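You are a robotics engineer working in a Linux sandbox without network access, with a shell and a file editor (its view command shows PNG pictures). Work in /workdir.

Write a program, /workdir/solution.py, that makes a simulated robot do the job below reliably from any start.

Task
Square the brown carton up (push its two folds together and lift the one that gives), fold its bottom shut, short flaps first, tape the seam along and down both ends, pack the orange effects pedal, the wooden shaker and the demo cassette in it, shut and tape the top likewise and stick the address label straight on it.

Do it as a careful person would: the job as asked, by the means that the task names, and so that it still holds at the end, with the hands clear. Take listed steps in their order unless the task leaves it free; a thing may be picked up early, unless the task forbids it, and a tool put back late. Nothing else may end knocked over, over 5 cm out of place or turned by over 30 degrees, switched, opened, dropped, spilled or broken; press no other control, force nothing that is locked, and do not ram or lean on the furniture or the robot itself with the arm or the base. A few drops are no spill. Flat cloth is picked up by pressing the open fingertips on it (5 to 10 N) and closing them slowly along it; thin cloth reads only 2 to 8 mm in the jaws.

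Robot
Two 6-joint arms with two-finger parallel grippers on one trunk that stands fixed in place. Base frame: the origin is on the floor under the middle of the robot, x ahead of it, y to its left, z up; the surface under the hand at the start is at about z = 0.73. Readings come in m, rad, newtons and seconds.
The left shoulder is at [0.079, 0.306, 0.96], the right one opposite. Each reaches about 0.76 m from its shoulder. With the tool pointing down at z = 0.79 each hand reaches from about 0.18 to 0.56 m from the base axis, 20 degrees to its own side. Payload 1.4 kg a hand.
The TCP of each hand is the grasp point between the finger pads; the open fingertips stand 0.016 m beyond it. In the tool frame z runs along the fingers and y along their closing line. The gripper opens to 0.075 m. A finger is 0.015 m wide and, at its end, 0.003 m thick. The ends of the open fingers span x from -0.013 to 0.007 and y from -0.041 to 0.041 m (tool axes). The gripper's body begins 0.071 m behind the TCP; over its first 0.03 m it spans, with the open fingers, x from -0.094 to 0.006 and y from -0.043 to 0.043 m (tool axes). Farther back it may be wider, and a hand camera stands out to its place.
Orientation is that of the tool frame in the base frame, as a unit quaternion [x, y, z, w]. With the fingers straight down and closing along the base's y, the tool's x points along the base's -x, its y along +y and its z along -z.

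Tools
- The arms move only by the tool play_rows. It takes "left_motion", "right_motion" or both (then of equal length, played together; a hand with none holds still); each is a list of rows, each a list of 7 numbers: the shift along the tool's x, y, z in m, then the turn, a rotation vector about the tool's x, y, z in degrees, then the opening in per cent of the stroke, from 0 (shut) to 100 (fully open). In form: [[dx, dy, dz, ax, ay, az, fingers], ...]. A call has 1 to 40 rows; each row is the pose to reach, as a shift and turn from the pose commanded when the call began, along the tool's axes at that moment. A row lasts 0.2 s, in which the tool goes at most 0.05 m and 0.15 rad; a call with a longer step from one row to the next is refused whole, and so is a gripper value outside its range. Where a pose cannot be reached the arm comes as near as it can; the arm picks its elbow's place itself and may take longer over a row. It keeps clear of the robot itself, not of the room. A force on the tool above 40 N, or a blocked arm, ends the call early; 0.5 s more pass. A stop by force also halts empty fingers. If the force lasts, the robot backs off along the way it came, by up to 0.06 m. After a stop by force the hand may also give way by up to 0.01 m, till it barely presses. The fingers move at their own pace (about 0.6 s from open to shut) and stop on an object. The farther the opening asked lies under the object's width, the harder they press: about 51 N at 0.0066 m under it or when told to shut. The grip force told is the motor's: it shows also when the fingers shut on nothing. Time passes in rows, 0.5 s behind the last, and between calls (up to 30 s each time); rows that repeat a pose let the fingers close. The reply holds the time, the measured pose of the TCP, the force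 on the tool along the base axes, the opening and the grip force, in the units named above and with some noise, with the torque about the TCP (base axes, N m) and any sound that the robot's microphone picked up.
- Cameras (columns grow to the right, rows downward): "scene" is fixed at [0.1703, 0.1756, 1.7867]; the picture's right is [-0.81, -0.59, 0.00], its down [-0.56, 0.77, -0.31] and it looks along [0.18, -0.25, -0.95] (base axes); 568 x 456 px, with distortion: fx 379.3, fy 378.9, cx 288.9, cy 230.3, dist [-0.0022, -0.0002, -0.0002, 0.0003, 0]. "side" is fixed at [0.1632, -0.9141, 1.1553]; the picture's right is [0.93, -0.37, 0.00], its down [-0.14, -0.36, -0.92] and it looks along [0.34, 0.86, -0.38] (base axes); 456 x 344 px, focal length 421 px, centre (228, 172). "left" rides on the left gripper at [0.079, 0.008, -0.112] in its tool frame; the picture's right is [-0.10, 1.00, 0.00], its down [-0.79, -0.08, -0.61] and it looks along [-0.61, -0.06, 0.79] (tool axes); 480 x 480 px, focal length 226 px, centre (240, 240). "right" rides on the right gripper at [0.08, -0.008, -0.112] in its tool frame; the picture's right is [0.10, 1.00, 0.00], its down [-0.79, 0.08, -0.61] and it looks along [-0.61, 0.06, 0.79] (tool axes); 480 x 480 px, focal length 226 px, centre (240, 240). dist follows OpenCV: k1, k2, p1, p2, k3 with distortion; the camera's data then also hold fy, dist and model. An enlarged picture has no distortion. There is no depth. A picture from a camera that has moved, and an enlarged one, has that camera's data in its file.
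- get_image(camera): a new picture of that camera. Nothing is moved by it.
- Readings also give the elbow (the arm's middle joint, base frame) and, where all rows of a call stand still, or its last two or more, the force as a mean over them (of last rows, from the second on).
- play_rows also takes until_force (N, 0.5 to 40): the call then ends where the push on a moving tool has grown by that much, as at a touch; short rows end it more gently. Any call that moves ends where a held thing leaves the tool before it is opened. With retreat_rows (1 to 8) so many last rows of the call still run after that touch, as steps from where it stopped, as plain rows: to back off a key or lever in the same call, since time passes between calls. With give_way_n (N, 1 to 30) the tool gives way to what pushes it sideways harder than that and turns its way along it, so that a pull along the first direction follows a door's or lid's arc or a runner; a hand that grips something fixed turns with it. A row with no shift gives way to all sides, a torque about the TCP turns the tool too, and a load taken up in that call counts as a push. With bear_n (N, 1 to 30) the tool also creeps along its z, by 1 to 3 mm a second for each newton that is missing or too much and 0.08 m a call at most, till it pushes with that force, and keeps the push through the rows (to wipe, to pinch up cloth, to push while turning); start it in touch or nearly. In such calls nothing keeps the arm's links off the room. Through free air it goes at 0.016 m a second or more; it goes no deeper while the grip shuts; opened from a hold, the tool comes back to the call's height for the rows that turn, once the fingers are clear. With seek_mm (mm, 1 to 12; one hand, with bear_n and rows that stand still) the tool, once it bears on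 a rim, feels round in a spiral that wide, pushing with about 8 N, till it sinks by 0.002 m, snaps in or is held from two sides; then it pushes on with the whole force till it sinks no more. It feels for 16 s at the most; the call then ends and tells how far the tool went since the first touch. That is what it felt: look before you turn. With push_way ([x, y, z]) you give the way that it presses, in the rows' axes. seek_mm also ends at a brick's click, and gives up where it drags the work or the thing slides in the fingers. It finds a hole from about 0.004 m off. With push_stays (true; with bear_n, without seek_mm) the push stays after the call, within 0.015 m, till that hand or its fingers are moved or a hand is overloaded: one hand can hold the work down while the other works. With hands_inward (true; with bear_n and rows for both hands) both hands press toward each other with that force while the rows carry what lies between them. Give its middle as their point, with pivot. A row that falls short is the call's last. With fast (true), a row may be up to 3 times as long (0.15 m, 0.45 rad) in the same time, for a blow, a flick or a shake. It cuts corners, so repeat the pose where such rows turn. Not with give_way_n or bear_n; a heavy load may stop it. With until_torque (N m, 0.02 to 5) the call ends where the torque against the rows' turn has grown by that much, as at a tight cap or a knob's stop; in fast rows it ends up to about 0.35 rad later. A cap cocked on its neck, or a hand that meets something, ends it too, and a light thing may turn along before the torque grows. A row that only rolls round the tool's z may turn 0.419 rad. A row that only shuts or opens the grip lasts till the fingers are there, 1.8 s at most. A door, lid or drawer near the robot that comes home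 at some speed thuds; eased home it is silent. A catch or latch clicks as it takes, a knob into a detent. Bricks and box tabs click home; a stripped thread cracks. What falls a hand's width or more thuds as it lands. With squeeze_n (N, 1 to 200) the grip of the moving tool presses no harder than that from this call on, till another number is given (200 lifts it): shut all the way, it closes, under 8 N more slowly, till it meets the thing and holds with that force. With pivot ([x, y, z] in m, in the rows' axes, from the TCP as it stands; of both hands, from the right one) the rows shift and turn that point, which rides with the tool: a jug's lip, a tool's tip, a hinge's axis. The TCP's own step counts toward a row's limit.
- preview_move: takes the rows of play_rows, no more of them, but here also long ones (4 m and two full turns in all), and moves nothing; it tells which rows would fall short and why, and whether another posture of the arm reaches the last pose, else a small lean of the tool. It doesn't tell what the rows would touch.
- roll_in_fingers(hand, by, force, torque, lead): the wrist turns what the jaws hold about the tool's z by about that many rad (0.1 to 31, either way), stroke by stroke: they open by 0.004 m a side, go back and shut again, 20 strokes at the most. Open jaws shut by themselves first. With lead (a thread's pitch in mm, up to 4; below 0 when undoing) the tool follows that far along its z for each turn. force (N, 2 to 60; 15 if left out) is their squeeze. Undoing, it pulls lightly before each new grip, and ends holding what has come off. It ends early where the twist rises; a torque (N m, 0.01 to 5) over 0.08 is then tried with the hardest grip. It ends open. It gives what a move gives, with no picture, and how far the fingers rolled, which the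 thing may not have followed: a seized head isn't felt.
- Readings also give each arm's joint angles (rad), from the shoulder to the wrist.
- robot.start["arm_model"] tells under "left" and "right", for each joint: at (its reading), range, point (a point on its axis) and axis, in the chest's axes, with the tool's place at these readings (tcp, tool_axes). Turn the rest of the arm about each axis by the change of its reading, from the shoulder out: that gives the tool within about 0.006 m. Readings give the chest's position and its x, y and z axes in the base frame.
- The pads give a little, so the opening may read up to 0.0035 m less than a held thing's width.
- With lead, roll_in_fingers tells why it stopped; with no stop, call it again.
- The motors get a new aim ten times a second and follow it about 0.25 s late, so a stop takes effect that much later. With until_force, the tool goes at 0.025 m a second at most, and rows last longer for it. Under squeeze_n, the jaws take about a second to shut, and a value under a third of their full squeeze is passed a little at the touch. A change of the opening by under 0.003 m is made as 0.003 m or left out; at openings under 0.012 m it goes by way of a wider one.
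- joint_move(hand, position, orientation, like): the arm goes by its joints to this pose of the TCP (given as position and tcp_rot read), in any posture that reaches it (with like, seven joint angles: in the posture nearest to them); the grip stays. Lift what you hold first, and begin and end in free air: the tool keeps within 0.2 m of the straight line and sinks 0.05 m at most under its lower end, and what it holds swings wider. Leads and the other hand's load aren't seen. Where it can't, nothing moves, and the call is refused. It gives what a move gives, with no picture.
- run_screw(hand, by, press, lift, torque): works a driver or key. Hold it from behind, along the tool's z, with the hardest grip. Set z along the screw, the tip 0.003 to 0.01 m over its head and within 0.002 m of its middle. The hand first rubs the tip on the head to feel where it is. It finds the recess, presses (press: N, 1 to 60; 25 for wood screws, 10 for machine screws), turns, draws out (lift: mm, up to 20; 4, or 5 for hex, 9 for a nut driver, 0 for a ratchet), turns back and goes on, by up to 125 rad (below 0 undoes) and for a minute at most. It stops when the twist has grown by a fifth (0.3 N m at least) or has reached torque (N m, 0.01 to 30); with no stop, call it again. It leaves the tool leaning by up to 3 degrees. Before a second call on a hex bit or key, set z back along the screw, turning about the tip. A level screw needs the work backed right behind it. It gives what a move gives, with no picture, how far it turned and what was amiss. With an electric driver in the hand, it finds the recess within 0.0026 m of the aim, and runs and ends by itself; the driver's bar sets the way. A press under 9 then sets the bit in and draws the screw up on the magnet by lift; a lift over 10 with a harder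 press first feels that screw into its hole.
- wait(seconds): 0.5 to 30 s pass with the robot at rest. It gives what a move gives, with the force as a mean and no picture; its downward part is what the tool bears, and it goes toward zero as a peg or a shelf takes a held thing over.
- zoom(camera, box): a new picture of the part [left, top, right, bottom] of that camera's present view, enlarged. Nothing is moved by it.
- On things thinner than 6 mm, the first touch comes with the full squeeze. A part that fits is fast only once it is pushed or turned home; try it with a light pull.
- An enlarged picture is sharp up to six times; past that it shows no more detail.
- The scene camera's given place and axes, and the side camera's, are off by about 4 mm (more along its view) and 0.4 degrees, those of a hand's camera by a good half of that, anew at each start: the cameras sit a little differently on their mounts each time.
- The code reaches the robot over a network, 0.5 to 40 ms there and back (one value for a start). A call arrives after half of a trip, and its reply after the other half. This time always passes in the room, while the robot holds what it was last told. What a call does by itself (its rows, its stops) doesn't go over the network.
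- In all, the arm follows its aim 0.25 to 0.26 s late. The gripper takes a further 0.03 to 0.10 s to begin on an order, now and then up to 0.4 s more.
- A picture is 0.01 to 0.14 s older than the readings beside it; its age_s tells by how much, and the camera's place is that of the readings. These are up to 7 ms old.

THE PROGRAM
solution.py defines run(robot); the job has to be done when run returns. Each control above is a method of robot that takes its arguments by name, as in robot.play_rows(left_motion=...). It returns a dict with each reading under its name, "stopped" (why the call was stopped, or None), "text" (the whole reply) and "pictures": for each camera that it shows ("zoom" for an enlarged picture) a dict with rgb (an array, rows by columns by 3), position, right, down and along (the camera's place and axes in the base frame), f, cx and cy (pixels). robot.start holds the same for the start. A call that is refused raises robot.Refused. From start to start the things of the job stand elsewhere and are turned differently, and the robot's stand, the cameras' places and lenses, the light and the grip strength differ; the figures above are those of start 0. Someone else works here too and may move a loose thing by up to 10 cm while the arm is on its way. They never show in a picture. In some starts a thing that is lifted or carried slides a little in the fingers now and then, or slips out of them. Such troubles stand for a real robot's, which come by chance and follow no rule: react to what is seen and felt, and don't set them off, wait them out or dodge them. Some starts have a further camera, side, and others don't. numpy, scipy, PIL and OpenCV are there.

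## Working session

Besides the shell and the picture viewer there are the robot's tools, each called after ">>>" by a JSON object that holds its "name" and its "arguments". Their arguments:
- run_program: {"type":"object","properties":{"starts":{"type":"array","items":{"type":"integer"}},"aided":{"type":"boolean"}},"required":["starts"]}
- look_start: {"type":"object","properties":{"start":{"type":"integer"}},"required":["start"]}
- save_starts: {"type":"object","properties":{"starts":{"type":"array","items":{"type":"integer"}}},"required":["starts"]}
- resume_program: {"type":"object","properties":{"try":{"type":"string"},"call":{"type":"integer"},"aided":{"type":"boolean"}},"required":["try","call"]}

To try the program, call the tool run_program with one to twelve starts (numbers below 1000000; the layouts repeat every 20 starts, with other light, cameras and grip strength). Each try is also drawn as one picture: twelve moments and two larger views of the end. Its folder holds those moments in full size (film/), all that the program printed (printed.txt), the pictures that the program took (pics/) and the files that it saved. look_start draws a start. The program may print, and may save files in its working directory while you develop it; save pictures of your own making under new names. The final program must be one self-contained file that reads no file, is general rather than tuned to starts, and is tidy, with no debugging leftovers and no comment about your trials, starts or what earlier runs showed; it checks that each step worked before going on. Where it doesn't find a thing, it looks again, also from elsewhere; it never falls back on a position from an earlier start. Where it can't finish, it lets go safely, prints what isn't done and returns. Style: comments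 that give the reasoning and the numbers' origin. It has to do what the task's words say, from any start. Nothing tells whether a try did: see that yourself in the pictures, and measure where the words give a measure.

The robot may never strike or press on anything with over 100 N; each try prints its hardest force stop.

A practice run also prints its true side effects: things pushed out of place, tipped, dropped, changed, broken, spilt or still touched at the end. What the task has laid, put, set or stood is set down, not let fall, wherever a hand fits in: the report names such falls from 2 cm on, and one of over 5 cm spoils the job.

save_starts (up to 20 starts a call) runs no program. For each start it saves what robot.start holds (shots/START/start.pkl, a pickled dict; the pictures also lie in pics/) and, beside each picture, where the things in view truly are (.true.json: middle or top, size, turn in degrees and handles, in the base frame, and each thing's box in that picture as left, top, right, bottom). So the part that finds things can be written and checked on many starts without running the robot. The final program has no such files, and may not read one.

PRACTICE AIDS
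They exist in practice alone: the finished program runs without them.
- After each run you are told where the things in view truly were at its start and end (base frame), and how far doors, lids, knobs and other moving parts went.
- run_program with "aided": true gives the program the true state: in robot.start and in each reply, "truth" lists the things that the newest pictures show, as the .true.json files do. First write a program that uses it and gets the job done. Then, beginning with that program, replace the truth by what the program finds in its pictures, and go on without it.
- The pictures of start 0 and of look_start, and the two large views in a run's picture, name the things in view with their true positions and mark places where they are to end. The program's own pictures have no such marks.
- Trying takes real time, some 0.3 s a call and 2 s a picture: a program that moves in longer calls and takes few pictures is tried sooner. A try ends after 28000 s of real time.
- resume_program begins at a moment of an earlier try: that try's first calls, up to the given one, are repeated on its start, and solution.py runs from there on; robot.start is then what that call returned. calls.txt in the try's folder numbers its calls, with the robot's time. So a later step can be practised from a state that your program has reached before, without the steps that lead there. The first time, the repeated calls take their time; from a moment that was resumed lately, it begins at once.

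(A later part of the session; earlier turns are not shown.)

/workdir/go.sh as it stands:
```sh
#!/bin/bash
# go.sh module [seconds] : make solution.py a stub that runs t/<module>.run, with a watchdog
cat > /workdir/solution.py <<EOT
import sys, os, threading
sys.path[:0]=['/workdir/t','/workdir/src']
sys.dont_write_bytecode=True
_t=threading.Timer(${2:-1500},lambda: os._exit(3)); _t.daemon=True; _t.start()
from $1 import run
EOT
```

```bash
cd /workdir; cat src/j_handle.py
```

```text
from h_survey import *

LOOSE = ("effects pedal", "shaker", "cassette", "tape gun")
GUN_WEIGHT, GUN_MIDDLE = 4.3, vec(0.025, 0, 0.029)  # N, as the arm feels it; where that acts in the gun's frame

# The things go across the carton, where the short flaps don't sweep: the low ones on the bottom flaps and the cassette
# upright between them. For each: its place along the carton, the floor's height there, the grasp's depth.
STOWAGE = {"effects pedal": (0.046, 0.0073, 0.016), "shaker": (-0.028, 0.0073, 0.019), "cassette": (0.011, 0.0033, 0.0243)}
# The deepest the fingertips get: the camera's bracket is then 6 mm over the near flap, the gripper 9 mm from the far one.
STOW_TIP, STOW_LEAN = vec(0, -0.04, 0.049), 5.0


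def comfort(ease):
    """The worth of an ease: it falls steeply under a quarter (5 degrees to a joint's stop, or 8 mm of room)."""
    return np.minimum(4 * ease, 0.8 + 0.8 * ease)


def gun_grasp(flipped, lean=15.0):
    """On the handle near the roll, deep enough for the pads to bear the gun's moment; flipped: camera to the roller."""
    along = xyz(sin(lean), 0, -cos(lean))
    return Pose(vec(-0.055, -0.017, 0.029) + 0.006 * along, aim(along, vec(1 if flipped else -1, 0, 0)))


def pinches(thing, along, bite, lean, side, across):
    """Grasps from above across a thing's width: the tool in its frame once held and when coming to it, and the liking.

    A lean along the thing leaves the pads flat on it. With a lean across it, which reaches farther, the one pad meets
    the upper edge and the other fingertip the face below; shutting then tips the thing.
    """
    width, height = 2 * thing.blocks[0].half[1], thing.hulls[0][:, 2].max()
    slant, way = np.abs(across), np.sign(across)
    lowest = height - 0.004 - 0.012 * sin(slant)  # under the top, for the lower fingertip when still open
    bite = np.minimum(bite, lowest * cos(slant) - width * sin(slant))
    held = tipped(xyz(along, 0, height - bite), aim(xyz(side * sin(lean), 0, -cos(lean)), xyz(side, 0, 0)))
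    edge, gap = xyz(0, way * width / 2, height), (width + bite * sin(slant)) / cos(slant)
    coming = Pose(edge, turn(vec(1, 0, 0), across)) * Pose(xyz(0, -way * (gap - width) / 2, 0) - edge) * held
    keep = (bite > 0.008) & (gap < 0.05)
    return held[keep], coming[keep], -slant[keep] / 40


def grasps(thing):
    """The ways to take a thing in order to lay it elsewhere, in the form that `pinches` gives."""
    if thing.name == "tape gun":
        tools = gun_grasp(False, vec(15, 0, 30))
        return tools, tools, vec(0, -0.15, -0.15)
    held, coming, liking = pinches(thing, 0.0, 0.025, *grid((0, -15, 15, -30, 30, -45, 45), (-1, 1), np.arange(-40, 41, 10)))
    # The jaws may also come askew: shutting turns a light thing into line.
    k, askew = grid(np.arange(len(liking)), (0, -30, 30))
    return held[k], Pose(R=turn(UP, askew)) * coming[k], liking[k] - np.abs(askew) / 40


def uses(thing):
    """The grasps in which the right hand can work with the gun or pack a thing."""
    if thing.name == "tape gun":
        # Only with its camera toward the roller can the wrist follow the gun round the carton.
        tools = Pose.stack([gun_grasp(True)])
        return tools, tools, vec(0)
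    _, floor, bite = STOWAGE[thing.name]
    length, height = 2 * thing.blocks[0].half[0], thing.hulls[0][:, 2].max()
    # The hand can't reach the carton's floor. So a low thing is held by one end, at a slant that lets the other touch it.
    lean = STOW_LEAN - np.arcsin(np.clip((STOW_TIP[2] + bite - height - floor) / (length - 0.019), 0, 1)) / DEG
    side, across = grid((-1, 1), np.arange(-30, 31, 10) if thing.name == "cassette" else [0])
    return pinches(thing, side * (length / 2 - 0.019), bite, lean, side, across)


class Handler(Surveyor):
    """Touching, taking and putting down."""

    def __init__(self, robot):
        super().__init__(robot)
        self.held = {}  # hand: (thing, the tool in the thing's frame)
        self.zone, self.site = [], []  # the room that the work on the carton will need, and the carton standing there
        self.checked = None  # a thing that has just been seen to lie where it did

    def travel(self, hand, goal, obstacles, speed=0.24):
        """Rows count from the robot's last command. Where a stop has left that unsure, the hand's place tells it."""
        command = self.bearing_load(hand, self.pose(hand)) if hand in self.held else self.pose(hand)
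        far, angle = command.gap(self.cmd[hand])
        if far > 0.012 or angle > 0.09:
            log("resync", hand, round(far, 3), round(angle, 2))  #D
            self.cmd[hand] = command
        super().travel(hand, goal, obstacles, speed)

    def reach(self, hand, goal, opening):
        """Take an empty hand to a pose. Its jaws open only there, where the room for that is known."""
        if opening < self.grip[hand]:
            self.move({hand: [opening]}, squeeze_n=200)
        self.travel(hand, goal, self.obstacles())
        if opening > self.grip[hand]:
            self.move({hand: [opening]}, squeeze_n=200)

    def arm_at(self, hand, poses, opening=None):
        """The balls that an arm fills at one or more poses."""
        return arm_balls(self.arm[hand], self.arm[hand].solve(poses)[0], self.carried(hand, opening)).reshape(-1, 4)

    def make_way(self, hand, poses):
        """Park the other hand if it is near the room that this one needs at these poses."""
        other, room = HANDS[hand == "left"], Cloud("work", self.arm_at(hand, poses, 0.075))
        if clearance(self.arm_at(other, self.pose(other)), [room]) < 0.06:
            self.park(other, self.obstacles() + [room])

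    def pressing(self, hand, pose, force):
        """The command for fingertips that are at `pose` and exert `force`, or as much of it as keeps the lag allowed."""
        arm, tip = self.arm[hand], pose(0, 0, TIP)
        lag = np.linalg.norm(arm.pushing(pose, (force, tip)).p - pose.p, axis=-1, keepdims=True)
        return arm.pushing(pose, (force * LAG / np.maximum(lag, LAG), tip))

    def tip(self, hand):
        return self.pose(hand)(0, 0, TIP)

    def settle(self, hand, pose, command=None):
        """Go to a pose in free air, and take out the 2 to 4 mm that the joints' friction leaves."""
        self.glide({hand: command or pose}, speed=0.08, hold=1)
        for _ in range(2):
            miss = pose.p - self.pose(hand).p
            if np.linalg.norm(miss) < 0.0015:
                break
            self.glide({hand: self.cmd[hand].moved(np.clip(miss, -0.008, 0.008))}, hold=1)

    def land(self, hand, pose):
        """Set the fingertips down on what should lie at `pose`; returns how much higher it does."""
        for depth in (0.012, 0.02, 0.028):  # the arm gives about 2 mm to a newton
            self.move({hand: pose.moved(-depth * UP)}, speed=0.06)
            if self.force(hand)[2] > 3:
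                break
        return (self.tip(hand) - pose(0, 0, TIP))[2]

    def fixed(self):
        return self.obstacles(self.carton, *(self.things[name] for name in LOOSE))[1:]

    def rate(self, stations, far):
        """The ease of each of several plans; a station is (hand, its pose in each plan, opening, what it works on)."""
        return np.min([np.minimum(self.ease(hand, poses, far, [BENCH_TOP] + near, opening), 1.0)
                       for hand, poses, opening, near in stations], 0)

    def styles_for(self, stations, count, liking):
        """For each of `count` plans, the style that suits one hand best; stations(plans, styles) gives its poses."""
        plan, style = grid(np.arange(count), np.arange(len(liking)))
        own = stations(plan, style)
        ease = self.rate(own, self.fixed())
        roomy = self.rate(own, self.obstacles(self.carton)[1:]) > np.minimum(0.3, ease - 0.01)
        return (comfort(ease) + liking[style] + 0.8 * roomy).reshape(count, -1).argmax(1)

    def judge(self, stations, swept=None):
        """The worth of each of several plans: its ease, less 0.8 for each loose thing that would have to give way.

        `swept` holds, for each plan, the balls that the carton or the gun goes through.
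        """
        def scores(far):
            ease = self.rate(stations, far)
            return ease if swept is None else np.minimum(ease, clearance(swept, far + self.trunk) / 0.03)

        alone = scores(self.fixed())
        each = np.array([alone] + [scores(thing.solid()) for thing in self.on_bench() if thing.name in LOOSE])
        blocking = each < np.minimum(0.3, alone)
        ease = np.where(blocking, 1, each).min(0)
        return comfort(ease) - 0.8 * blocking.sum(0), ease

    def room_for(self, stations, k, swept=None):
        """All that plan k goes through, as an obstacle."""
        balls = [self.arm_at(hand, poses[k], opening) for hand, poses, opening, _ in stations]
        return Cloud("work", np.vstack(balls + ([] if swept is None else [swept[k]])))

    def arrange(self, stations, liking, swept=None):
        """Choose one of the plans for some work on the carton, and put aside the loose things that are in its way."""
        worth, ease = self.judge(stations, swept)
        k = int((worth + liking).argmax())
        log("arrange", k, round(ease[k], 2), round(worth[k], 2), [round(float(self.rate([(h, p[k], w, n)], self.fixed())), 2) for h, p, w, n in stations])  #D
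        if ease[k] < 0:
            raise Failed("there is no room for the hands")
        keep_off = [self.room_for(stations, k, swept)] + self.zone
        for thing in self.on_bench():
            balls = np.vstack([block.balls(0.004) for block in thing.solid()]) if thing.name in LOOSE else None
            if balls is not None and clearance(balls, keep_off) < 0.005:
                self.put_aside(thing, keep_off)
        return k

    def can_take(self, hand, thing, poses, obstacles=None):
        """The ease of coming to a thing at these poses, or of leaving it."""
        stations = [(hand, pose, self.opening_for(thing), []) for pose in (poses, poses * Pose(-0.06 * UP))]
        return self.rate(stations, (obstacles or self.obstacles(thing))[1:])

    def ways_to_take(self, hand, thing, choices=None, *but):
        """(score, tool in the thing's frame, tool in the base frame) of the grasps that this hand has room for."""
        tools, coming, liking = choices or grasps(thing)
        poses = thing.frame * coming
        ease = self.can_take(hand, thing, poses, self.obstacles(thing, *but))
        scores = np.minimum(3 * ease, 0.8 + ease) + liking
        return [(scores[k], tools[k], poses[k]) for k in np.argsort(-scores) if ease[k] > 0.08]

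    @staticmethod
    def opening_for(thing):
        return 0.054 if thing.name == "tape gun" else 0.068

    def confirm(self, hand, thing):
        """See with a hand's camera whether a thing still lies where it did; if not, it is looked for anew.

        That camera may be off by a centimetre, or see too little: once the scene camera has overruled it, it isn't asked.
        """
        if self.checked is thing:
            self.checked = None
            return True
        before, others = thing.frame, [hull for other in self.on_bench(thing) for hull in other.shape()]
        place, match = thing.fit([self.look(hand)], place_of(before), others, (0.008, 0.008, 5))
        far, angle = before.gap(flat_pose(*place))
        log("confirm", thing.name, round(match, 2), np.round((place - place_of(before)) * (1000, 1000, 1), 1))  #D
        if match > 0.5 and far < 0.012 and angle < 6 * DEG:
            return True
        if thing is self.carton:
            self.track()
        else:
            self.find(thing)
        self.checked = thing if before.gap(thing.frame)[0] < 0.004 else None
        return False

    def take(self, hand, thing, tool, pose):
        """Grasp a thing at `pose` and lift it a little. False if it has been moved or wasn't caught."""
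        above = pose * Pose(-0.06 * UP)
        self.make_way(hand, Pose.stack([pose, above]))
        self.reach(hand, above, self.opening_for(thing))
        self.settle(hand, above)
        if not self.confirm(hand, thing):
            return False
        self.move({hand: self.cmd[hand] * Pose(0.06 * UP)}, speed=0.08, hold=1)
        self.move({hand: [0.0]}, hold=4, squeeze_n=200)
        self.held[hand] = (thing, tool)
        self.load[hand] = placed(np.vstack([block.balls(min(block.half.min(), 0.016)) for block in thing.blocks]), tool.inv())
        self.last_seen, thing.frame = thing.frame, None
        self.move({hand: self.bearing_load(hand, pose.moved(0.03 * UP))}, speed=0.06, hold=1)
        self.check_hold(hand)
        log(now(self), "taken", thing.name, hand, self.width(hand), np.round(thing.blocks and self.last_seen.inv().R @ pose.R[:, 2], 2))  #D
        return True

    def bearing_load(self, hand, pose, *loads):
        """The command for a hand that holds something; only the gun is heavy enough to bend the arm."""
        thing, tool = self.held[hand]
        weight = GUN_WEIGHT if thing.name == "tape gun" else 0.5
        return self.arm[hand].pushing(pose, (weight * UP, (pose * tool.inv())(GUN_MIDDLE)), *loads)

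    def check_hold(self, hand):
        if self.width(hand) < 0.01:
            raise Slipped(f"the {self.held[hand][0].name} is not in the hand")

    def let_go(self, hand, frame):
        thing, _ = self.held.pop(hand)
        thing.frame, self.load[hand] = frame, np.zeros((0, 4))

    def put(self, hand, frame):
        """Set what a hand holds down on the bench."""
        thing, tool = self.held[hand]
        pose = frame * tool
        self.make_way(hand, pose)
        self.travel(hand, self.bearing_load(hand, pose.moved(0.035 * UP)), self.obstacles(), speed=0.15)
        self.check_hold(hand)
        self.settle(hand, pose.moved(0.012 * UP), self.bearing_load(hand, pose.moved(0.012 * UP)))
        self.move({hand: pose.moved(-0.004 * UP)}, speed=0.04, hold=1)
        self.move({hand: [self.opening_for(thing)]}, hold=3)
        self.let_go(hand, frame)
        self.glide({hand: pose * Pose(-0.06 * UP)}, speed=0.1)

    def free_places(self, thing, keep_off):
        """Frames, on a 2 cm grid, where a thing lies well on the bench and has room around it."""
        frames = flat_pose(*grid(np.arange(0.2, 0.7, 0.02), np.arange(-0.66, 0.32, 0.02), np.arange(-90, 91, 15)))
        middle = frames(thing.blocks[-1 if len(thing.blocks) == 1 else 1].frame.p)
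        frames = frames[(self.ground.depth(middle) > 0.06) & (self.ground.depth(frames(np.vstack(thing.hulls))).min(-1) > 0)]
        return frames[self.has_room(thing, frames, keep_off)]

    def has_room(self, thing, frames, keep_off=()):
        balls = placed(np.vstack([block.balls(0.025) for block in thing.blocks]), frames)
        free = clearance(balls, self.obstacles(thing)[1:] + self.trunk) > 0.012
        free[free] = clearance(balls[free], keep_off) > 0.01
        return free

    def shift(self, thing, frames, liking, hands=HANDS):
        """Move a thing to one of these frames, as one hand can do best; again if it slips or is moved."""
        for _ in range(4):
            plans = []
            for hand in hands:
                for score, tool, pose in self.ways_to_take(hand, thing)[:8]:
                    reach = np.flatnonzero(self.arm[hand].solve(frames * tool)[1] > 0.1)
                    reach = reach[np.argsort(-liking[reach])[:150]]
                    if len(reach):
                        total = np.minimum(3 * self.can_take(hand, thing, frames[reach] * tool), 1.2) + liking[reach]
                        plans.append((score + total.max(), hand, tool, pose, frames[reach[total.argmax()]]))
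            if not plans:
                raise Failed(f"the {thing.name} can't be moved")
            score, hand, tool, pose, frame = max(plans, key=lambda plan: plan[0])
            log("shift", thing.name, hand, round(score, 2), place_of(thing.frame), place_of(frame))  #D
            try:
                if not self.take(hand, thing, tool, pose):
                    continue
                self.put(hand, frame)
            except Slipped:
                self.lost(hand)
                continue
            self.park(hand, self.obstacles(), np.vstack(thing.shape()))
            return self.find(thing)
        raise Failed(f"the {thing.name} could not be moved")

    def fetch(self, thing, choices):
        """Take a thing in the right hand by one of these grasps; where it lies ill for that, it is first laid elsewhere."""
        for _ in range(5):
            ways = self.ways_to_take("right", thing, choices)
            if not ways:
                frames = self.free_places(thing, self.zone if thing.name == "tape gun" else [])
                ease = self.handiness(thing, frames, choices)
                self.shift(thing, frames[ease > 0.3], (ease + self.nearness(thing, frames))[ease > 0.3])
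                continue
            try:
                if self.take("right", thing, *ways[0][1:]):
                    return
            except Slipped:
                self.lost("right")
        raise Failed(f"the {thing.name} could not be taken")

    def handiness(self, thing, frames, choices):
        """For each frame: the ease with which the right hand could take a thing there by an upright one of these grasps."""
        tools, _, liking = choices
        best = np.full(len(frames.p), -1.0)
        for k in np.flatnonzero(liking == 0):
            reach = np.flatnonzero(self.arm["right"].solve(frames * tools[k])[1] > 0.1)
            if len(reach):
                best[reach] = np.maximum(best[reach], self.can_take("right", thing, frames[reach] * tools[k], self.obstacles(thing) + self.site))
        return best

    def lost(self, hand):
        """After a slip: free the hand and find the thing again."""
        thing, tool = self.held[hand]
        below = place_of(self.pose(hand) * tool.inv())
        self.let_go(hand, flat_pose(*below))
        self.glide({hand: [0.075, self.pose(hand).moved(0.04 * UP)]}, speed=0.1)
        self.find(thing)

    def put_aside(self, thing, keep_off):
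        """Lay a thing out of the way: nearby, and best where it can be taken for its use."""
        frames = self.free_places(thing, keep_off)
        self.shift(thing, frames, self.nearness(thing, frames) + np.clip(3 * self.handiness(thing, frames, uses(thing)), 0, 1.5))

    @staticmethod
    def nearness(thing, frames):
        return -3 * np.linalg.norm(frames.p - thing.frame.p, axis=1)
```

```bash
cd /workdir; cat src/k_open.py
```

```text
from j_handle import *

OVERFOLD = 137  # the corners give up to 135 degrees, and from there spring back to about 85


class Opener(Handler):
    """Squares the carton up and stands it on end."""

    def square(self):
        """Open the flat carton to a tube; a harder squeeze is tried if it stays flat."""
        for squeeze in (16, 16, 20, 20, 24, 24):
            self.track("flat", "lying")
            if self.carton.stance != "flat":
                return
            self.spread(squeeze)
        raise Failed("the carton does not open")

    def spread(self, squeeze):
        """Push the two folds together, lift the right one and swing it over, unless the carton stays flat."""
        carton = self.carton
        # A plan: where along the folds (on the walls: a fingertip would wedge in the slots between the flaps), and how far
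        # the tube is slid and turned before it is swung over, so that its left wall has room and its mouth can be reached.
        at, slide, ahead, twist = grid((-0.022, 0.004, 0.03), (0.0, 0.03, 0.06, 0.09), (-0.04, 0.0, 0.04, 0.08), (-12, 0, 12, 24))
        home, away, u = carton.frame, carton.frame * Pose(xyz(slide, ahead, 0), turn(UP, twist)), carton.frame.R[:, 0]

        # A hand's style: its lean outward (1 is 45 degrees), its lean forward, and its camera's side.
        def pusher(frame, at, style, out=0.0, up=0.0):
            return frame * by_tip(xyz(-0.108 - out, at, up), xyz(style[0], style[1], -1), xyz(0, style[2], 0))

        def lifter(frame, at, style, angle, out=0.0, up=0.0):
            slope = style[0] + (0.7 - style[0]) * min(angle / 60, 1)
            return frame * by_tip(xyz(0.105 + out + 0.15 * cos(angle), at, up + 0.15 * sin(angle)),
                                  xyz(-slope, style[1], -1), xyz(0, style[2], 0))

        def stations(hand, k, style):
            if hand == "left":
                poses = [pusher(home, at[k], style, 0.005, up) for up in (0.003, 0.04)] + [pusher(away[k], at[k], style, 0, 0.01)]
            else:
                poses = [lifter(home, at[k], style, 0, 0.015, 0.004)] + [lifter(away[k], at[k], style, a) for a in (90, OVERFOLD)]
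            return [(hand, pose, 0.006, []) for pose in poses]

        styles = np.array(grid((1.0, 0.7, 0.4), (-0.5, -0.1, 0.3, 0.6, 0.9, 1.3), (-1, 1)))
        fancy = -(1 - styles[0]) - 0.3 * np.abs(styles[1] - 0.45) - 0.15 * (styles[2] > 0)
        flat_enough = {"left": 0, "right": -9 * (styles[0] < 0.7)}  # the right fingers have to get under their fold
        chosen = {h: self.styles_for(lambda k, i: stations(h, k, styles[:, i]), len(at), fancy + flat_enough[h]) for h in HANDS}
        lying = copy.copy(carton)
        lying.stance = "lying"
        tube = np.vstack([panel.balls(0.012) for shear in (100, OVERFOLD) for panel in lying.panels(shear)[::4]]
                         + [panel.balls(0.012) for panel in lying.panels(80)[1::4]])
        k = self.arrange([station for h in HANDS for station in stations(h, slice(None), styles[:, chosen[h]])],
                         fancy[chosen["left"]] + fancy[chosen["right"]] - 5 * np.abs(at - 0.004) - 1.5 * np.hypot(slide, ahead) - np.abs(twist) / 80
                         + 15 * np.minimum(away(0, -RIM - FLAP, 0)[:, 0] - 0.22, 0)
                         + 15 * np.minimum(self.ground.depth(away.p) - 0.09, 0), placed(tube, away))
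        log("spread", at[k], styles[:, chosen["left"][k]], styles[:, chosen["right"][k]], slide[k], ahead[k], twist[k])  #D
        away = away[k]

        def left(frame, *offsets):
            return pusher(frame, at[k], styles[:, chosen["left"][k]], *offsets)

        def right(frame, *offsets):
            return lifter(frame, at[k], styles[:, chosen["right"][k]], *offsets)

        def touch_down(hand, pose, outward):
            """Land beside a fold, and close to it: a leaning fingertip that is slid along the bench digs in."""
            for _ in range(3):
                self.settle(hand, pose.moved(0.014 * UP))
                height = self.land(hand, pose)
                if height < 0.004:
                    break
                pose = pose.moved(0.006 * outward)
            log("landed", hand, round(height, 4), np.round(home.inv()(self.tip(hand)), 3))  #D
            return height

        # The right fingers stand 6 mm apart: the lower is a skid, the upper seats in the groove between the layers.
        self.reach("left", left(home, 0.003, 0.04), 0.0)
        self.reach("right", right(home, 0, 0.01, 0.04), 0.006)
        if not self.confirm("right", carton):
            return
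        low = 0.003 + touch_down("left", left(home, 0.003, 0.003), -u)
        skid = 0.004 + touch_down("right", right(home, 0, 0.01, 0.004), u)

        def push(force, angle, pose, down=0.0, frame=home, rise=0.0):
            way = frame.R @ (cos(0.42 * angle), 0, sin(0.42 * angle))  # from the one fingertip to the other
            hold_down = 0.0 if rise else 0.5 + 0.2 * force
            self.move({"left": self.pressing("left", left(frame, 0, low + rise), frame.R @ (force, 0, -hold_down)),
                       "right": self.pressing("right", pose.moved(rise * UP), -force * way - down * UP)},
                      speed=0.04, spin=15, hold=2)
            log(now(self), "push", force, angle, np.round(home.inv()(self.tip("left")), 3), np.round(home.inv()(self.tip("right")), 3))  #D
            return np.linalg.norm(self.tip("left") - self.tip("right"))

        push(4, 0, right(home, 0, 0.003, skid), 0.5)
        flat = push(10, 0, right(home, 0, 0.003, skid), 1)
        push(squeeze - 3, 0, right(home, 0, 0.003, skid + 0.008), -0.5)
        for angle, share in ((8, 1), (15, 1), (25, 0.8), (40, 0.6)):
            apart = push(share * squeeze, angle, right(home, angle, 0, skid - 0.003))
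        peek(self, "40") #D
        # Open to 40 degrees, the folds are 21 mm nearer. Else it has only been tilted, or a finger has slid over its fold.
        if not 0.01 < flat - apart < 0.035 or self.tip("left")[2] > BENCH + 0.015:
            push(5, 20, right(home, 20, 0, skid))
            push(0, 0, right(home, 0, 0.003, skid + 0.005))
            self.glide({"left": left(home, 0.03, 0.05), "right": right(home, 0, 0.03, 0.05)})
            return
        for angle, force in ((60, 6), (80, 4.5), (92, 4)):
            push(force, angle, right(home, angle, 0, skid - 0.003))
        if slide[k] or ahead[k] or twist[k]:
            for frame in (home, away):
                push(4, 92, right(frame, 92), 0, frame, 0.006)
        push(2.5, 102, right(away, 102), 5, away)
        peek(self, "104") #D

        def swing(angle, down, sideways=0.0):
            self.move({"right": self.pressing("right", right(away, angle, 0.002, 0.003), away.R @ (-sideways, 0, -down))}, speed=0.04, hold=2)
            log(now(self), "push", down, angle, np.round(away.inv()(self.tip("right")), 3), np.round(self.force("right") @ home.R, 1))  #D

        # Past the upright and pressed down at its top edge, the tube stays put without the left hand.
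        swing(106, 7, 1.5)
        carton.frame = away
        carton.reshape(stance="lying", shear=OVERFOLD)
        self.glide({"left": [left(away, 0.017, 0.02), left(away, 0.06, 0.1)]})
        self.park("left", self.obstacles(carton), carton.solid()[0].corners())
        for angle, down in ((115, 7), (127, 5), (OVERFOLD, 5)):
            swing(angle, down, 0.3)
        peek(self, "over") #D
        for angle, down in ((120, 1), (105, 0), (88, 0)):
            swing(angle, down)
        self.move({"right": self.cmd["right"].moved(away.R @ (0.05, 0, 0.05))}, speed=0.05)
        carton.reshape(shear=85)

    def stand_up(self, goals, liking):
        """Pinch the upper flap of the lying carton and lift, so that it swings up; set it down at one of `goals`."""
        carton = self.carton
        length, height, bite = carton.depth() + RIM + FLAP, 2 * SHORT * sin(carton.shear) + CARD, 0.024
        # The carton swings about the far edge of its lower wall, which slides on the bench from `start` to `end`.
        start = carton.frame * Pose((0, carton.depth(), 0))
        edge = Pose((2 * SHORT * cos(carton.shear), -length, height - CARD / 2))  # of the upper flap, from there
        shell = np.vstack([block.balls(0.015) for block in carton.blocks]) - (0, carton.depth(), 0, 0)
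        # A plan: the goal; the camera's side; the tool's lean along the flap, its place on the flap and its first lean
        # forward; and how far short of upright the carton is let go (from 31 degrees short it rocks onto its end).
        goal, side, sway, along, first, short = grid(np.arange(len(goals.p)), (-1, 1), (-20, 0, 20), (-0.03, 0.0), (45, 34), (0, 7, 14))
        end = (goals * Pose((-SHORT * cos(carton.shear), -height / 2, 0)))[goal]
        axes = turn(vec(0, 1, 0), sway) @ aim(-UP, xyz(side, 0, 0))

        def sliding(share):
            return flat_pose(*(start.p + share * (end.p - start.p))[:, :2].T,
                             place_of(start)[2] + share * wrap(bearing(end.R[..., 0]) - place_of(start)[2]))

        def tilted(tilt, share):
            return sliding(share) * Pose(R=turn(vec(1, 0, 0), -tilt))

        def pinch(tilt, share, lean, back=0.0):
            """The tool, leaning forward, with the flap's edge between its pads."""
            point = (tilted(tilt, share) * edge)(xyz(along, 0, 0)[:, None])[:, 0]
            return tipped(point, sliding(share).R @ turn(vec(1, 0, 0), lean) @ axes) * Pose((bite - back) * UP)

        stages = [(10, 0.08, first), (20, 0.2, 45), (32, 0.35, 45), (45, 0.54, 45), (60, 0.75, 30), (74, 0.9, 16), (90 - short, 1, short)]
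        poses = [pinch(0, 0, first, 0.05), pinch(0, 0, first)] + [pinch(*stage) for stage in stages]
        poses += [pinch(90, 1, short), pinch(90, 1, short, 0.04)]
        swept = np.concatenate([placed(shell, tilted(*stage[:2])) for stage in stages[1::2] + [(90, 1)]], 1)
        k = self.arrange([("right", pose, 0.04, []) for pose in poses[:2] + poses[4::2]],
                         liking[goal] - np.abs(sway) / 100 - 5 * np.abs(along) - short / 70 + (first - 45) / 30, swept)
        log("stand", place_of(goals[goal[k]]), side[k], sway[k], along[k], first[k], short[k])  #D
        poses = [pose[k] for pose in poses]
        # Coming at a slant, the upper finger takes the flap's face while the lower one passes under its edge.
        gap = bite * cos(first[k]) / sin(first[k])
        raised = gap / 2 * start.R @ (0, cos(first[k]), sin(first[k]))
        self.reach("right", poses[0].moved(raised), gap + 0.016)
        self.settle("right", poses[1].moved(raised))
        self.move({"right": [0.0]}, hold=6, squeeze_n=10)
        self.move({"right": poses[2:6]}, speed=0.08, spin=25)
        self.move({"right": poses[6:-2]}, speed=0.08, spin=25, squeeze_n=200, hold=1)
        self.move({"right": [0.03] * 3 + poses[-2:]}, speed=0.06)
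        carton.frame = goals[goal[k]]
        carton.reshape(stance="standing")
        self.track("lying")
```

```bash
cd /workdir; cat t/r7.py; cat src/q_job.py; cat src/n_turn.py; ./go.sh r7 6000; pgrep -af dry.py
```

```text
from r6 import *
import q_job
from q_job import *
q_job.traceback=traceback
class Dev(Worker):
    def __init__(s,r): super().__init__(r); B[0]=s
TAGS='survey square stand close1 seal1 turn pedal shaker cassette close2 seal2 label tidy'.split()
def stage(k):
    def f(b):
        bad=b.attempt(b.steps()[k][1])
        if k==0: errors(b)
        if k==8: inside(b,'all')
        if bad: raise bad
    return f
STEPS=[(t,stage(k)) for k,t in enumerate(TAGS)]
def run(robot): stages(robot,Dev,STEPS)
from p_label import *


class Worker(Labeller):
    """The whole job."""

    def steps(self):
        """Each step goes on from whatever it finds, so it can be tried again."""
        return [("find the things", self.survey),
                ("square the carton up", lambda: (self.reserve((FIRST_TOP, SECOND_TOP)), self.square())),
                ("stand it up", lambda: self.stand((FIRST_TOP, SECOND_TOP))),
                ("fold its bottom shut", self.shut),
                ("tape the bottom", self.seal),
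                ("turn it over", self.turn_over),
                *[(f"pack the {name}", lambda name=name: self.pack(self.things[name])) for name in STOWAGE],
                ("fold its top shut", self.shut),
                ("tape the top", self.seal),
                ("stick the label on", self.label),
                ("put the tape gun back", self.tidy)]

    def shut(self):
        if self.carton.sealed and not self.carton.folded:
            self.bring_to_work((SECOND_TOP,))
        self.close()
        self.bring_to_work((self.carton.top(),))

    def tidy(self):
        """Lay the tape gun where it was found, or as near to that as the carton lets it."""
        gun = self.things["tape gun"]
        self.find(gun)
        far, angle = gun.frame.gap(gun.home)
        if far > 0.025 or angle > 15 * DEG:
            shifts = flat_pose(*grid((-0.02, 0, 0.02), (-0.02, 0, 0.02), (-15, 0, 15)))
            frames = gun.home * Pose(shifts.p - BENCH * UP, shifts.R)
            frames = frames[self.has_room(gun, frames)]
            self.shift(gun, frames, -10 * np.linalg.norm(frames.p - gun.home.p, axis=1) - np.abs(bearing((gun.home.inv() * frames).R[..., 0])) / 50)
        for hand in HANDS:
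            self.park(hand, self.obstacles(), np.vstack(self.carton.shape()))

    def withdraw(self):
        """Set down what the hands hold, and take them clear."""
        for hand in HANDS:
            if hand not in self.held:
                now = self.pose(hand)
                self.move({hand: [now] + [self.width(hand) + 0.01] * 3 + [now * Pose(-0.04 * UP)]}, speed=0.06, squeeze_n=200)
                self.load[hand] = np.zeros((0, 4))
                self.park(hand, self.obstacles(), WORK_AREA)
        for hand, (thing, _) in list(self.held.items()):
            if self.width(hand) < 0.01:
                self.lost(hand)
            else:
                self.put(hand, self.last_seen)

    def attempt(self, step):
        """Try a step up to three times; returns what went wrong the last time, or None."""
        for again in range(3):
            try:
                if again:
                    self.withdraw()
                    if self.carton.frame is not None:
                        self.track("flat", "lying", "standing")
                step()
                return None
            except Exception as trouble:  # whatever it is, the hands must not be left in the work
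                log("TROUBLE", traceback.format_exc()[-700:])  #D
                failure = trouble
        return failure


def run(robot):
    worker = Worker(robot)
    steps = worker.steps()
    for k, (_, step) in enumerate(steps):
        failure = worker.attempt(step)
        if failure:
            worker.attempt(worker.withdraw)
            print(f"Stopped, because {failure}. Not done: " + "; ".join(name for name, _ in steps[k:]) + ".")
            return
    print("The carton is packed, taped and labelled.")
from m_tape import *

# The carton's height with the one end shut, and then with both.
FIRST_TOP, SECOND_TOP = FLAP + 2 * RIM + CARD / 2, 2 * RIM + CARD
# Held between two fingertips under its centre of gravity and a little in front of it, the carton swings over when lifted,
# and hangs 40 to 65 degrees short of upright. Their way from there (ahead, up, the left hand's roll): up, rolling to help
# it on; down till its edge is on the bench; and ahead, round that edge.
SWING = ((0, 0, 20), (0, 0.02, 20), (0, 0.045, 15), (-0.005, 0.065, 5), (-0.01, 0.065, -20),
         (-0.015, 0.04, -20), (0.005, 0.042, -20), (0.025, 0.038, -20), (0.035, 0.02, -20), (0.04, -0.004, -20))
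PIVOT = vec(0, -0.026, 0.089)
SWING_ROOM = span((-0.108, 0.108), (-0.165, 0.105), (0.02, 0.27))
SLAB = span((-0.108, 0.108), (-0.2, 0.115), (-0.05, 0.3))  # between the planes of its end walls: no place for the arms then


class Turner(Taper):
    """Chooses where the carton is worked on, brings it there and turns it over."""

    def work_room(self, frames, tops):
        """The stations that matter most for the choice of a work place, and the balls swept there."""
        stations, swept = [], [placed(self.footprint().balls(0.02), frames)]
        for top in tops:
            own, balls = self.strip_room(frames, top)
            stations += own + [("left", holding(frames, top + rise, 45), 0.06, []) for rise in (0, 0.06)]
            swept.append(balls)
        if FIRST_TOP in tops:
            swept.append(placed(SWING_ROOM.balls(0.02), frames))
        return stations, np.concatenate(swept, -2)

    @staticmethod
    def footprint():
        return upright(2 * LONG + CARD, 2 * SHORT + 0.02, FIRST_TOP)

    def work_places(self, tops, frames=None):
        """Frames for the standing carton, the best first, and their worth for closing it at these heights."""
        frames = frames or flat_pose(*grid(np.arange(0.38, 0.53, 0.02), np.arange(-0.32, -0.07, 0.02), np.arange(-70, -45, 4)))
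        worth, ease = self.judge(*self.work_room(frames, tops))
        worth += 15 * np.minimum(self.ground.depth(frames(self.footprint().corners()[::2] * 0.8)).min(-1), 0)
        # Of equally good places, those in the middle of what the arms can do leave the most room for error.
        worth -= 2 * np.linalg.norm(frames.p[:, :2] - (0.45, -0.2), axis=1) + np.abs(bearing(frames.R[..., 0]) + 57) / 100
        order = np.argsort(-worth)[:300]
        frames, worth, ease = frames[order], worth[order], ease[order]
        styles = np.array([(0.06, -45, 65, -60), (0.06, -45, 65, -30), (0.03, -45, 65, -60), (0.085, -45, 65, -45), (0.085, -30, 65, -30)], float).T
        more = [self.anchors(frames, top, styles)[1].max(0) for top in tops]
        if FIRST_TOP in tops:
            more.append(self.swing_ease(frames) + 0.1)
        worth += comfort(np.min([ease] + more, 0)) - comfort(ease)
        order = np.argsort(-worth)[:24]
        log("places", np.round(place_of(frames[order[0]]), 3), np.round(worth[order[[0, -1]]], 2))  #D
        return frames[order], worth[order]

    def reserve(self, tops):
        """Keep the best work place free of loose things from now on."""
        frames = self.work_places(tops)[0][:1]
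        stations, swept = self.work_room(frames, tops)
        self.zone = [self.room_for(stations, 0, swept)]
        self.site = [upright(2 * LONG + 0.03, 2 * SHORT + 0.03, FIRST_TOP).within(frames[0])]

    def bring_to_work(self, tops):
        """Slide the carton back if it has strayed to where the gun can't follow it."""
        for _ in range(3):
            here = self.work_places(tops, Pose.stack([self.carton.frame]))[1][0]
            frames, worth = self.work_places(tops)
            if here > min(worth[0] - 0.35, 0.9):
                return
            self.drag(frames, worth)

    def turn_over(self):
        """Turn the carton from its open end onto the taped one."""
        carton = self.carton
        for pivot in PIVOT - np.outer((0, 0.004, 0.01, 0.018), (0, 1, 0)):
            if not carton.sealed:
                self.swing(pivot)
                self.track("lying")
            self.stand((SECOND_TOP,))
            # The two ends have the same outline; only the tape tells them apart.
            if np.linalg.norm(np.median(self.seam_contrast(), 0) - self.tape_look) > 0.6 * np.linalg.norm(self.tape_look):
                self.reserve((SECOND_TOP,))
                return self.bring_to_work((SECOND_TOP,))
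            carton.reshape(sealed=False, flaps=np.full(4, 90.0))
        raise Failed("the carton does not turn over")

    def stand(self, tops):
        for _ in range(3):
            if self.carton.stance == "lying":
                self.stand_up(*self.work_places(tops))
        if self.carton.stance == "lying":
            raise Failed("the carton does not stand up")

    @staticmethod
    def swinging(hand, frame, axes, k, gap=0.0, pivot=PIVOT):
        """A hand with its fingertips at an end wall, at stage k of the swing; its axes are given in the carton's frame."""
        ahead, up, roll = SWING[k]
        return frame * tipped(pivot + vec(SIDE[hand] * (LONG + CARD / 2 + gap), ahead, up), axes @ turn(UP, roll * (hand == "left")))

    def swing_stations(self, hand, frame, axes):
        return [(hand, self.swinging(hand, frame, axes, k, gap), 0.0, []) for k, gap in ((0, 0.03), (0, 0), (4, 0), (-1, 0.02))]

    def swing_ease(self, frames):
        """For each frame: the ease of the right hand, which has to reach round the carton to turn it over."""
        arm, eases = self.arm["right"], []
        for style in vec((135, 50, 45), (135, 60, -165), (120, 70, 165), (135, 40, -150)):
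            stations = self.swing_stations("right", frames, leaning(*style))
            links = arm_balls(arm, arm.solve(stations[1][1])[0], np.zeros((0, 4)))
            links[..., :3] = (links[..., :3] - frames.p[:, None]) @ frames.R
            eases.append(np.minimum(self.rate(stations, self.fixed()), clearance(links, [SLAB]) / 0.025))
        return np.max(eases, 0)

    def swing(self, pivot):
        carton = self.carton
        frame, u = carton.frame, carton.frame.R[:, 0]
        axes = {}
        for h in HANDS:
            some = turn(vec(0, 1, 0), SIDE[h] * 90) @ orientations(60)
            axes[h] = some[self.styles_for(lambda _, i: [(*station[:3], [SLAB.within(frame)]) for station in self.swing_stations(h, frame, some[i])],
                                           1, 0.5 * np.abs(some[:, 0, 2]))]
        self.arrange([station for h in HANDS for station in self.swing_stations(h, frame, axes[h])], 0.0,
                     placed(SWING_ROOM.balls(0.02), frame)[None])
        log("swing", [np.round(axes[h][0, :, 2], 2) for h in HANDS])  #D

        def tool(hand, k, gap=0.0):
            return self.swinging(hand, frame, axes[hand][0], k, gap, pivot)

        def squeezing(hand, k, force=6.5):
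            """Enough to bear the carton's 1 N, and too little to keep it from swinging."""
            return self.pressing(hand, tool(hand, k), -SIDE[hand] * force * u + 0.5 * UP)

        for h in HANDS:
            self.reach(h, tool(h, 1, 0.03), 0.0)
        self.move({h: [tool(h, 0, 0.012), squeezing(h, 0, 2), squeezing(h, 0)] for h in HANDS}, speed=0.04, hold=2)
        peek(self, "swing " + " ".join(f"{np.round(1000 * frame.inv()(self.tip(h)))} {np.round(self.force(h) @ frame.R)}" for h in HANDS))  #D
        self.move({h: [squeezing(h, k) for k in range(1, 5)] for h in HANDS}, speed=0.04, spin=20, hold=4)
        peek(self, "hangs")  #D
        self.move({h: [squeezing(h, k) for k in range(5, len(SWING))] for h in HANDS}, speed=0.03, hold=2)
        peek(self, "down")  #D
        self.move({h: [tool(h, -1), tool(h, -2, 0.03)] for h in HANDS}, speed=0.05)
        carton.frame = frame * Pose((0, 2 * pivot[1] + SWING[-1][0], 0))
        carton.reshape(sealed=True, flaps=np.zeros(4), folded=0)
        for h in HANDS:
            self.park(h, self.obstacles(), np.vstack(carton.shape()))
15294 timeout 1500 python3 dry.py 6 2 11 16 0 1 3 4 5 7 9 10 15 17
```

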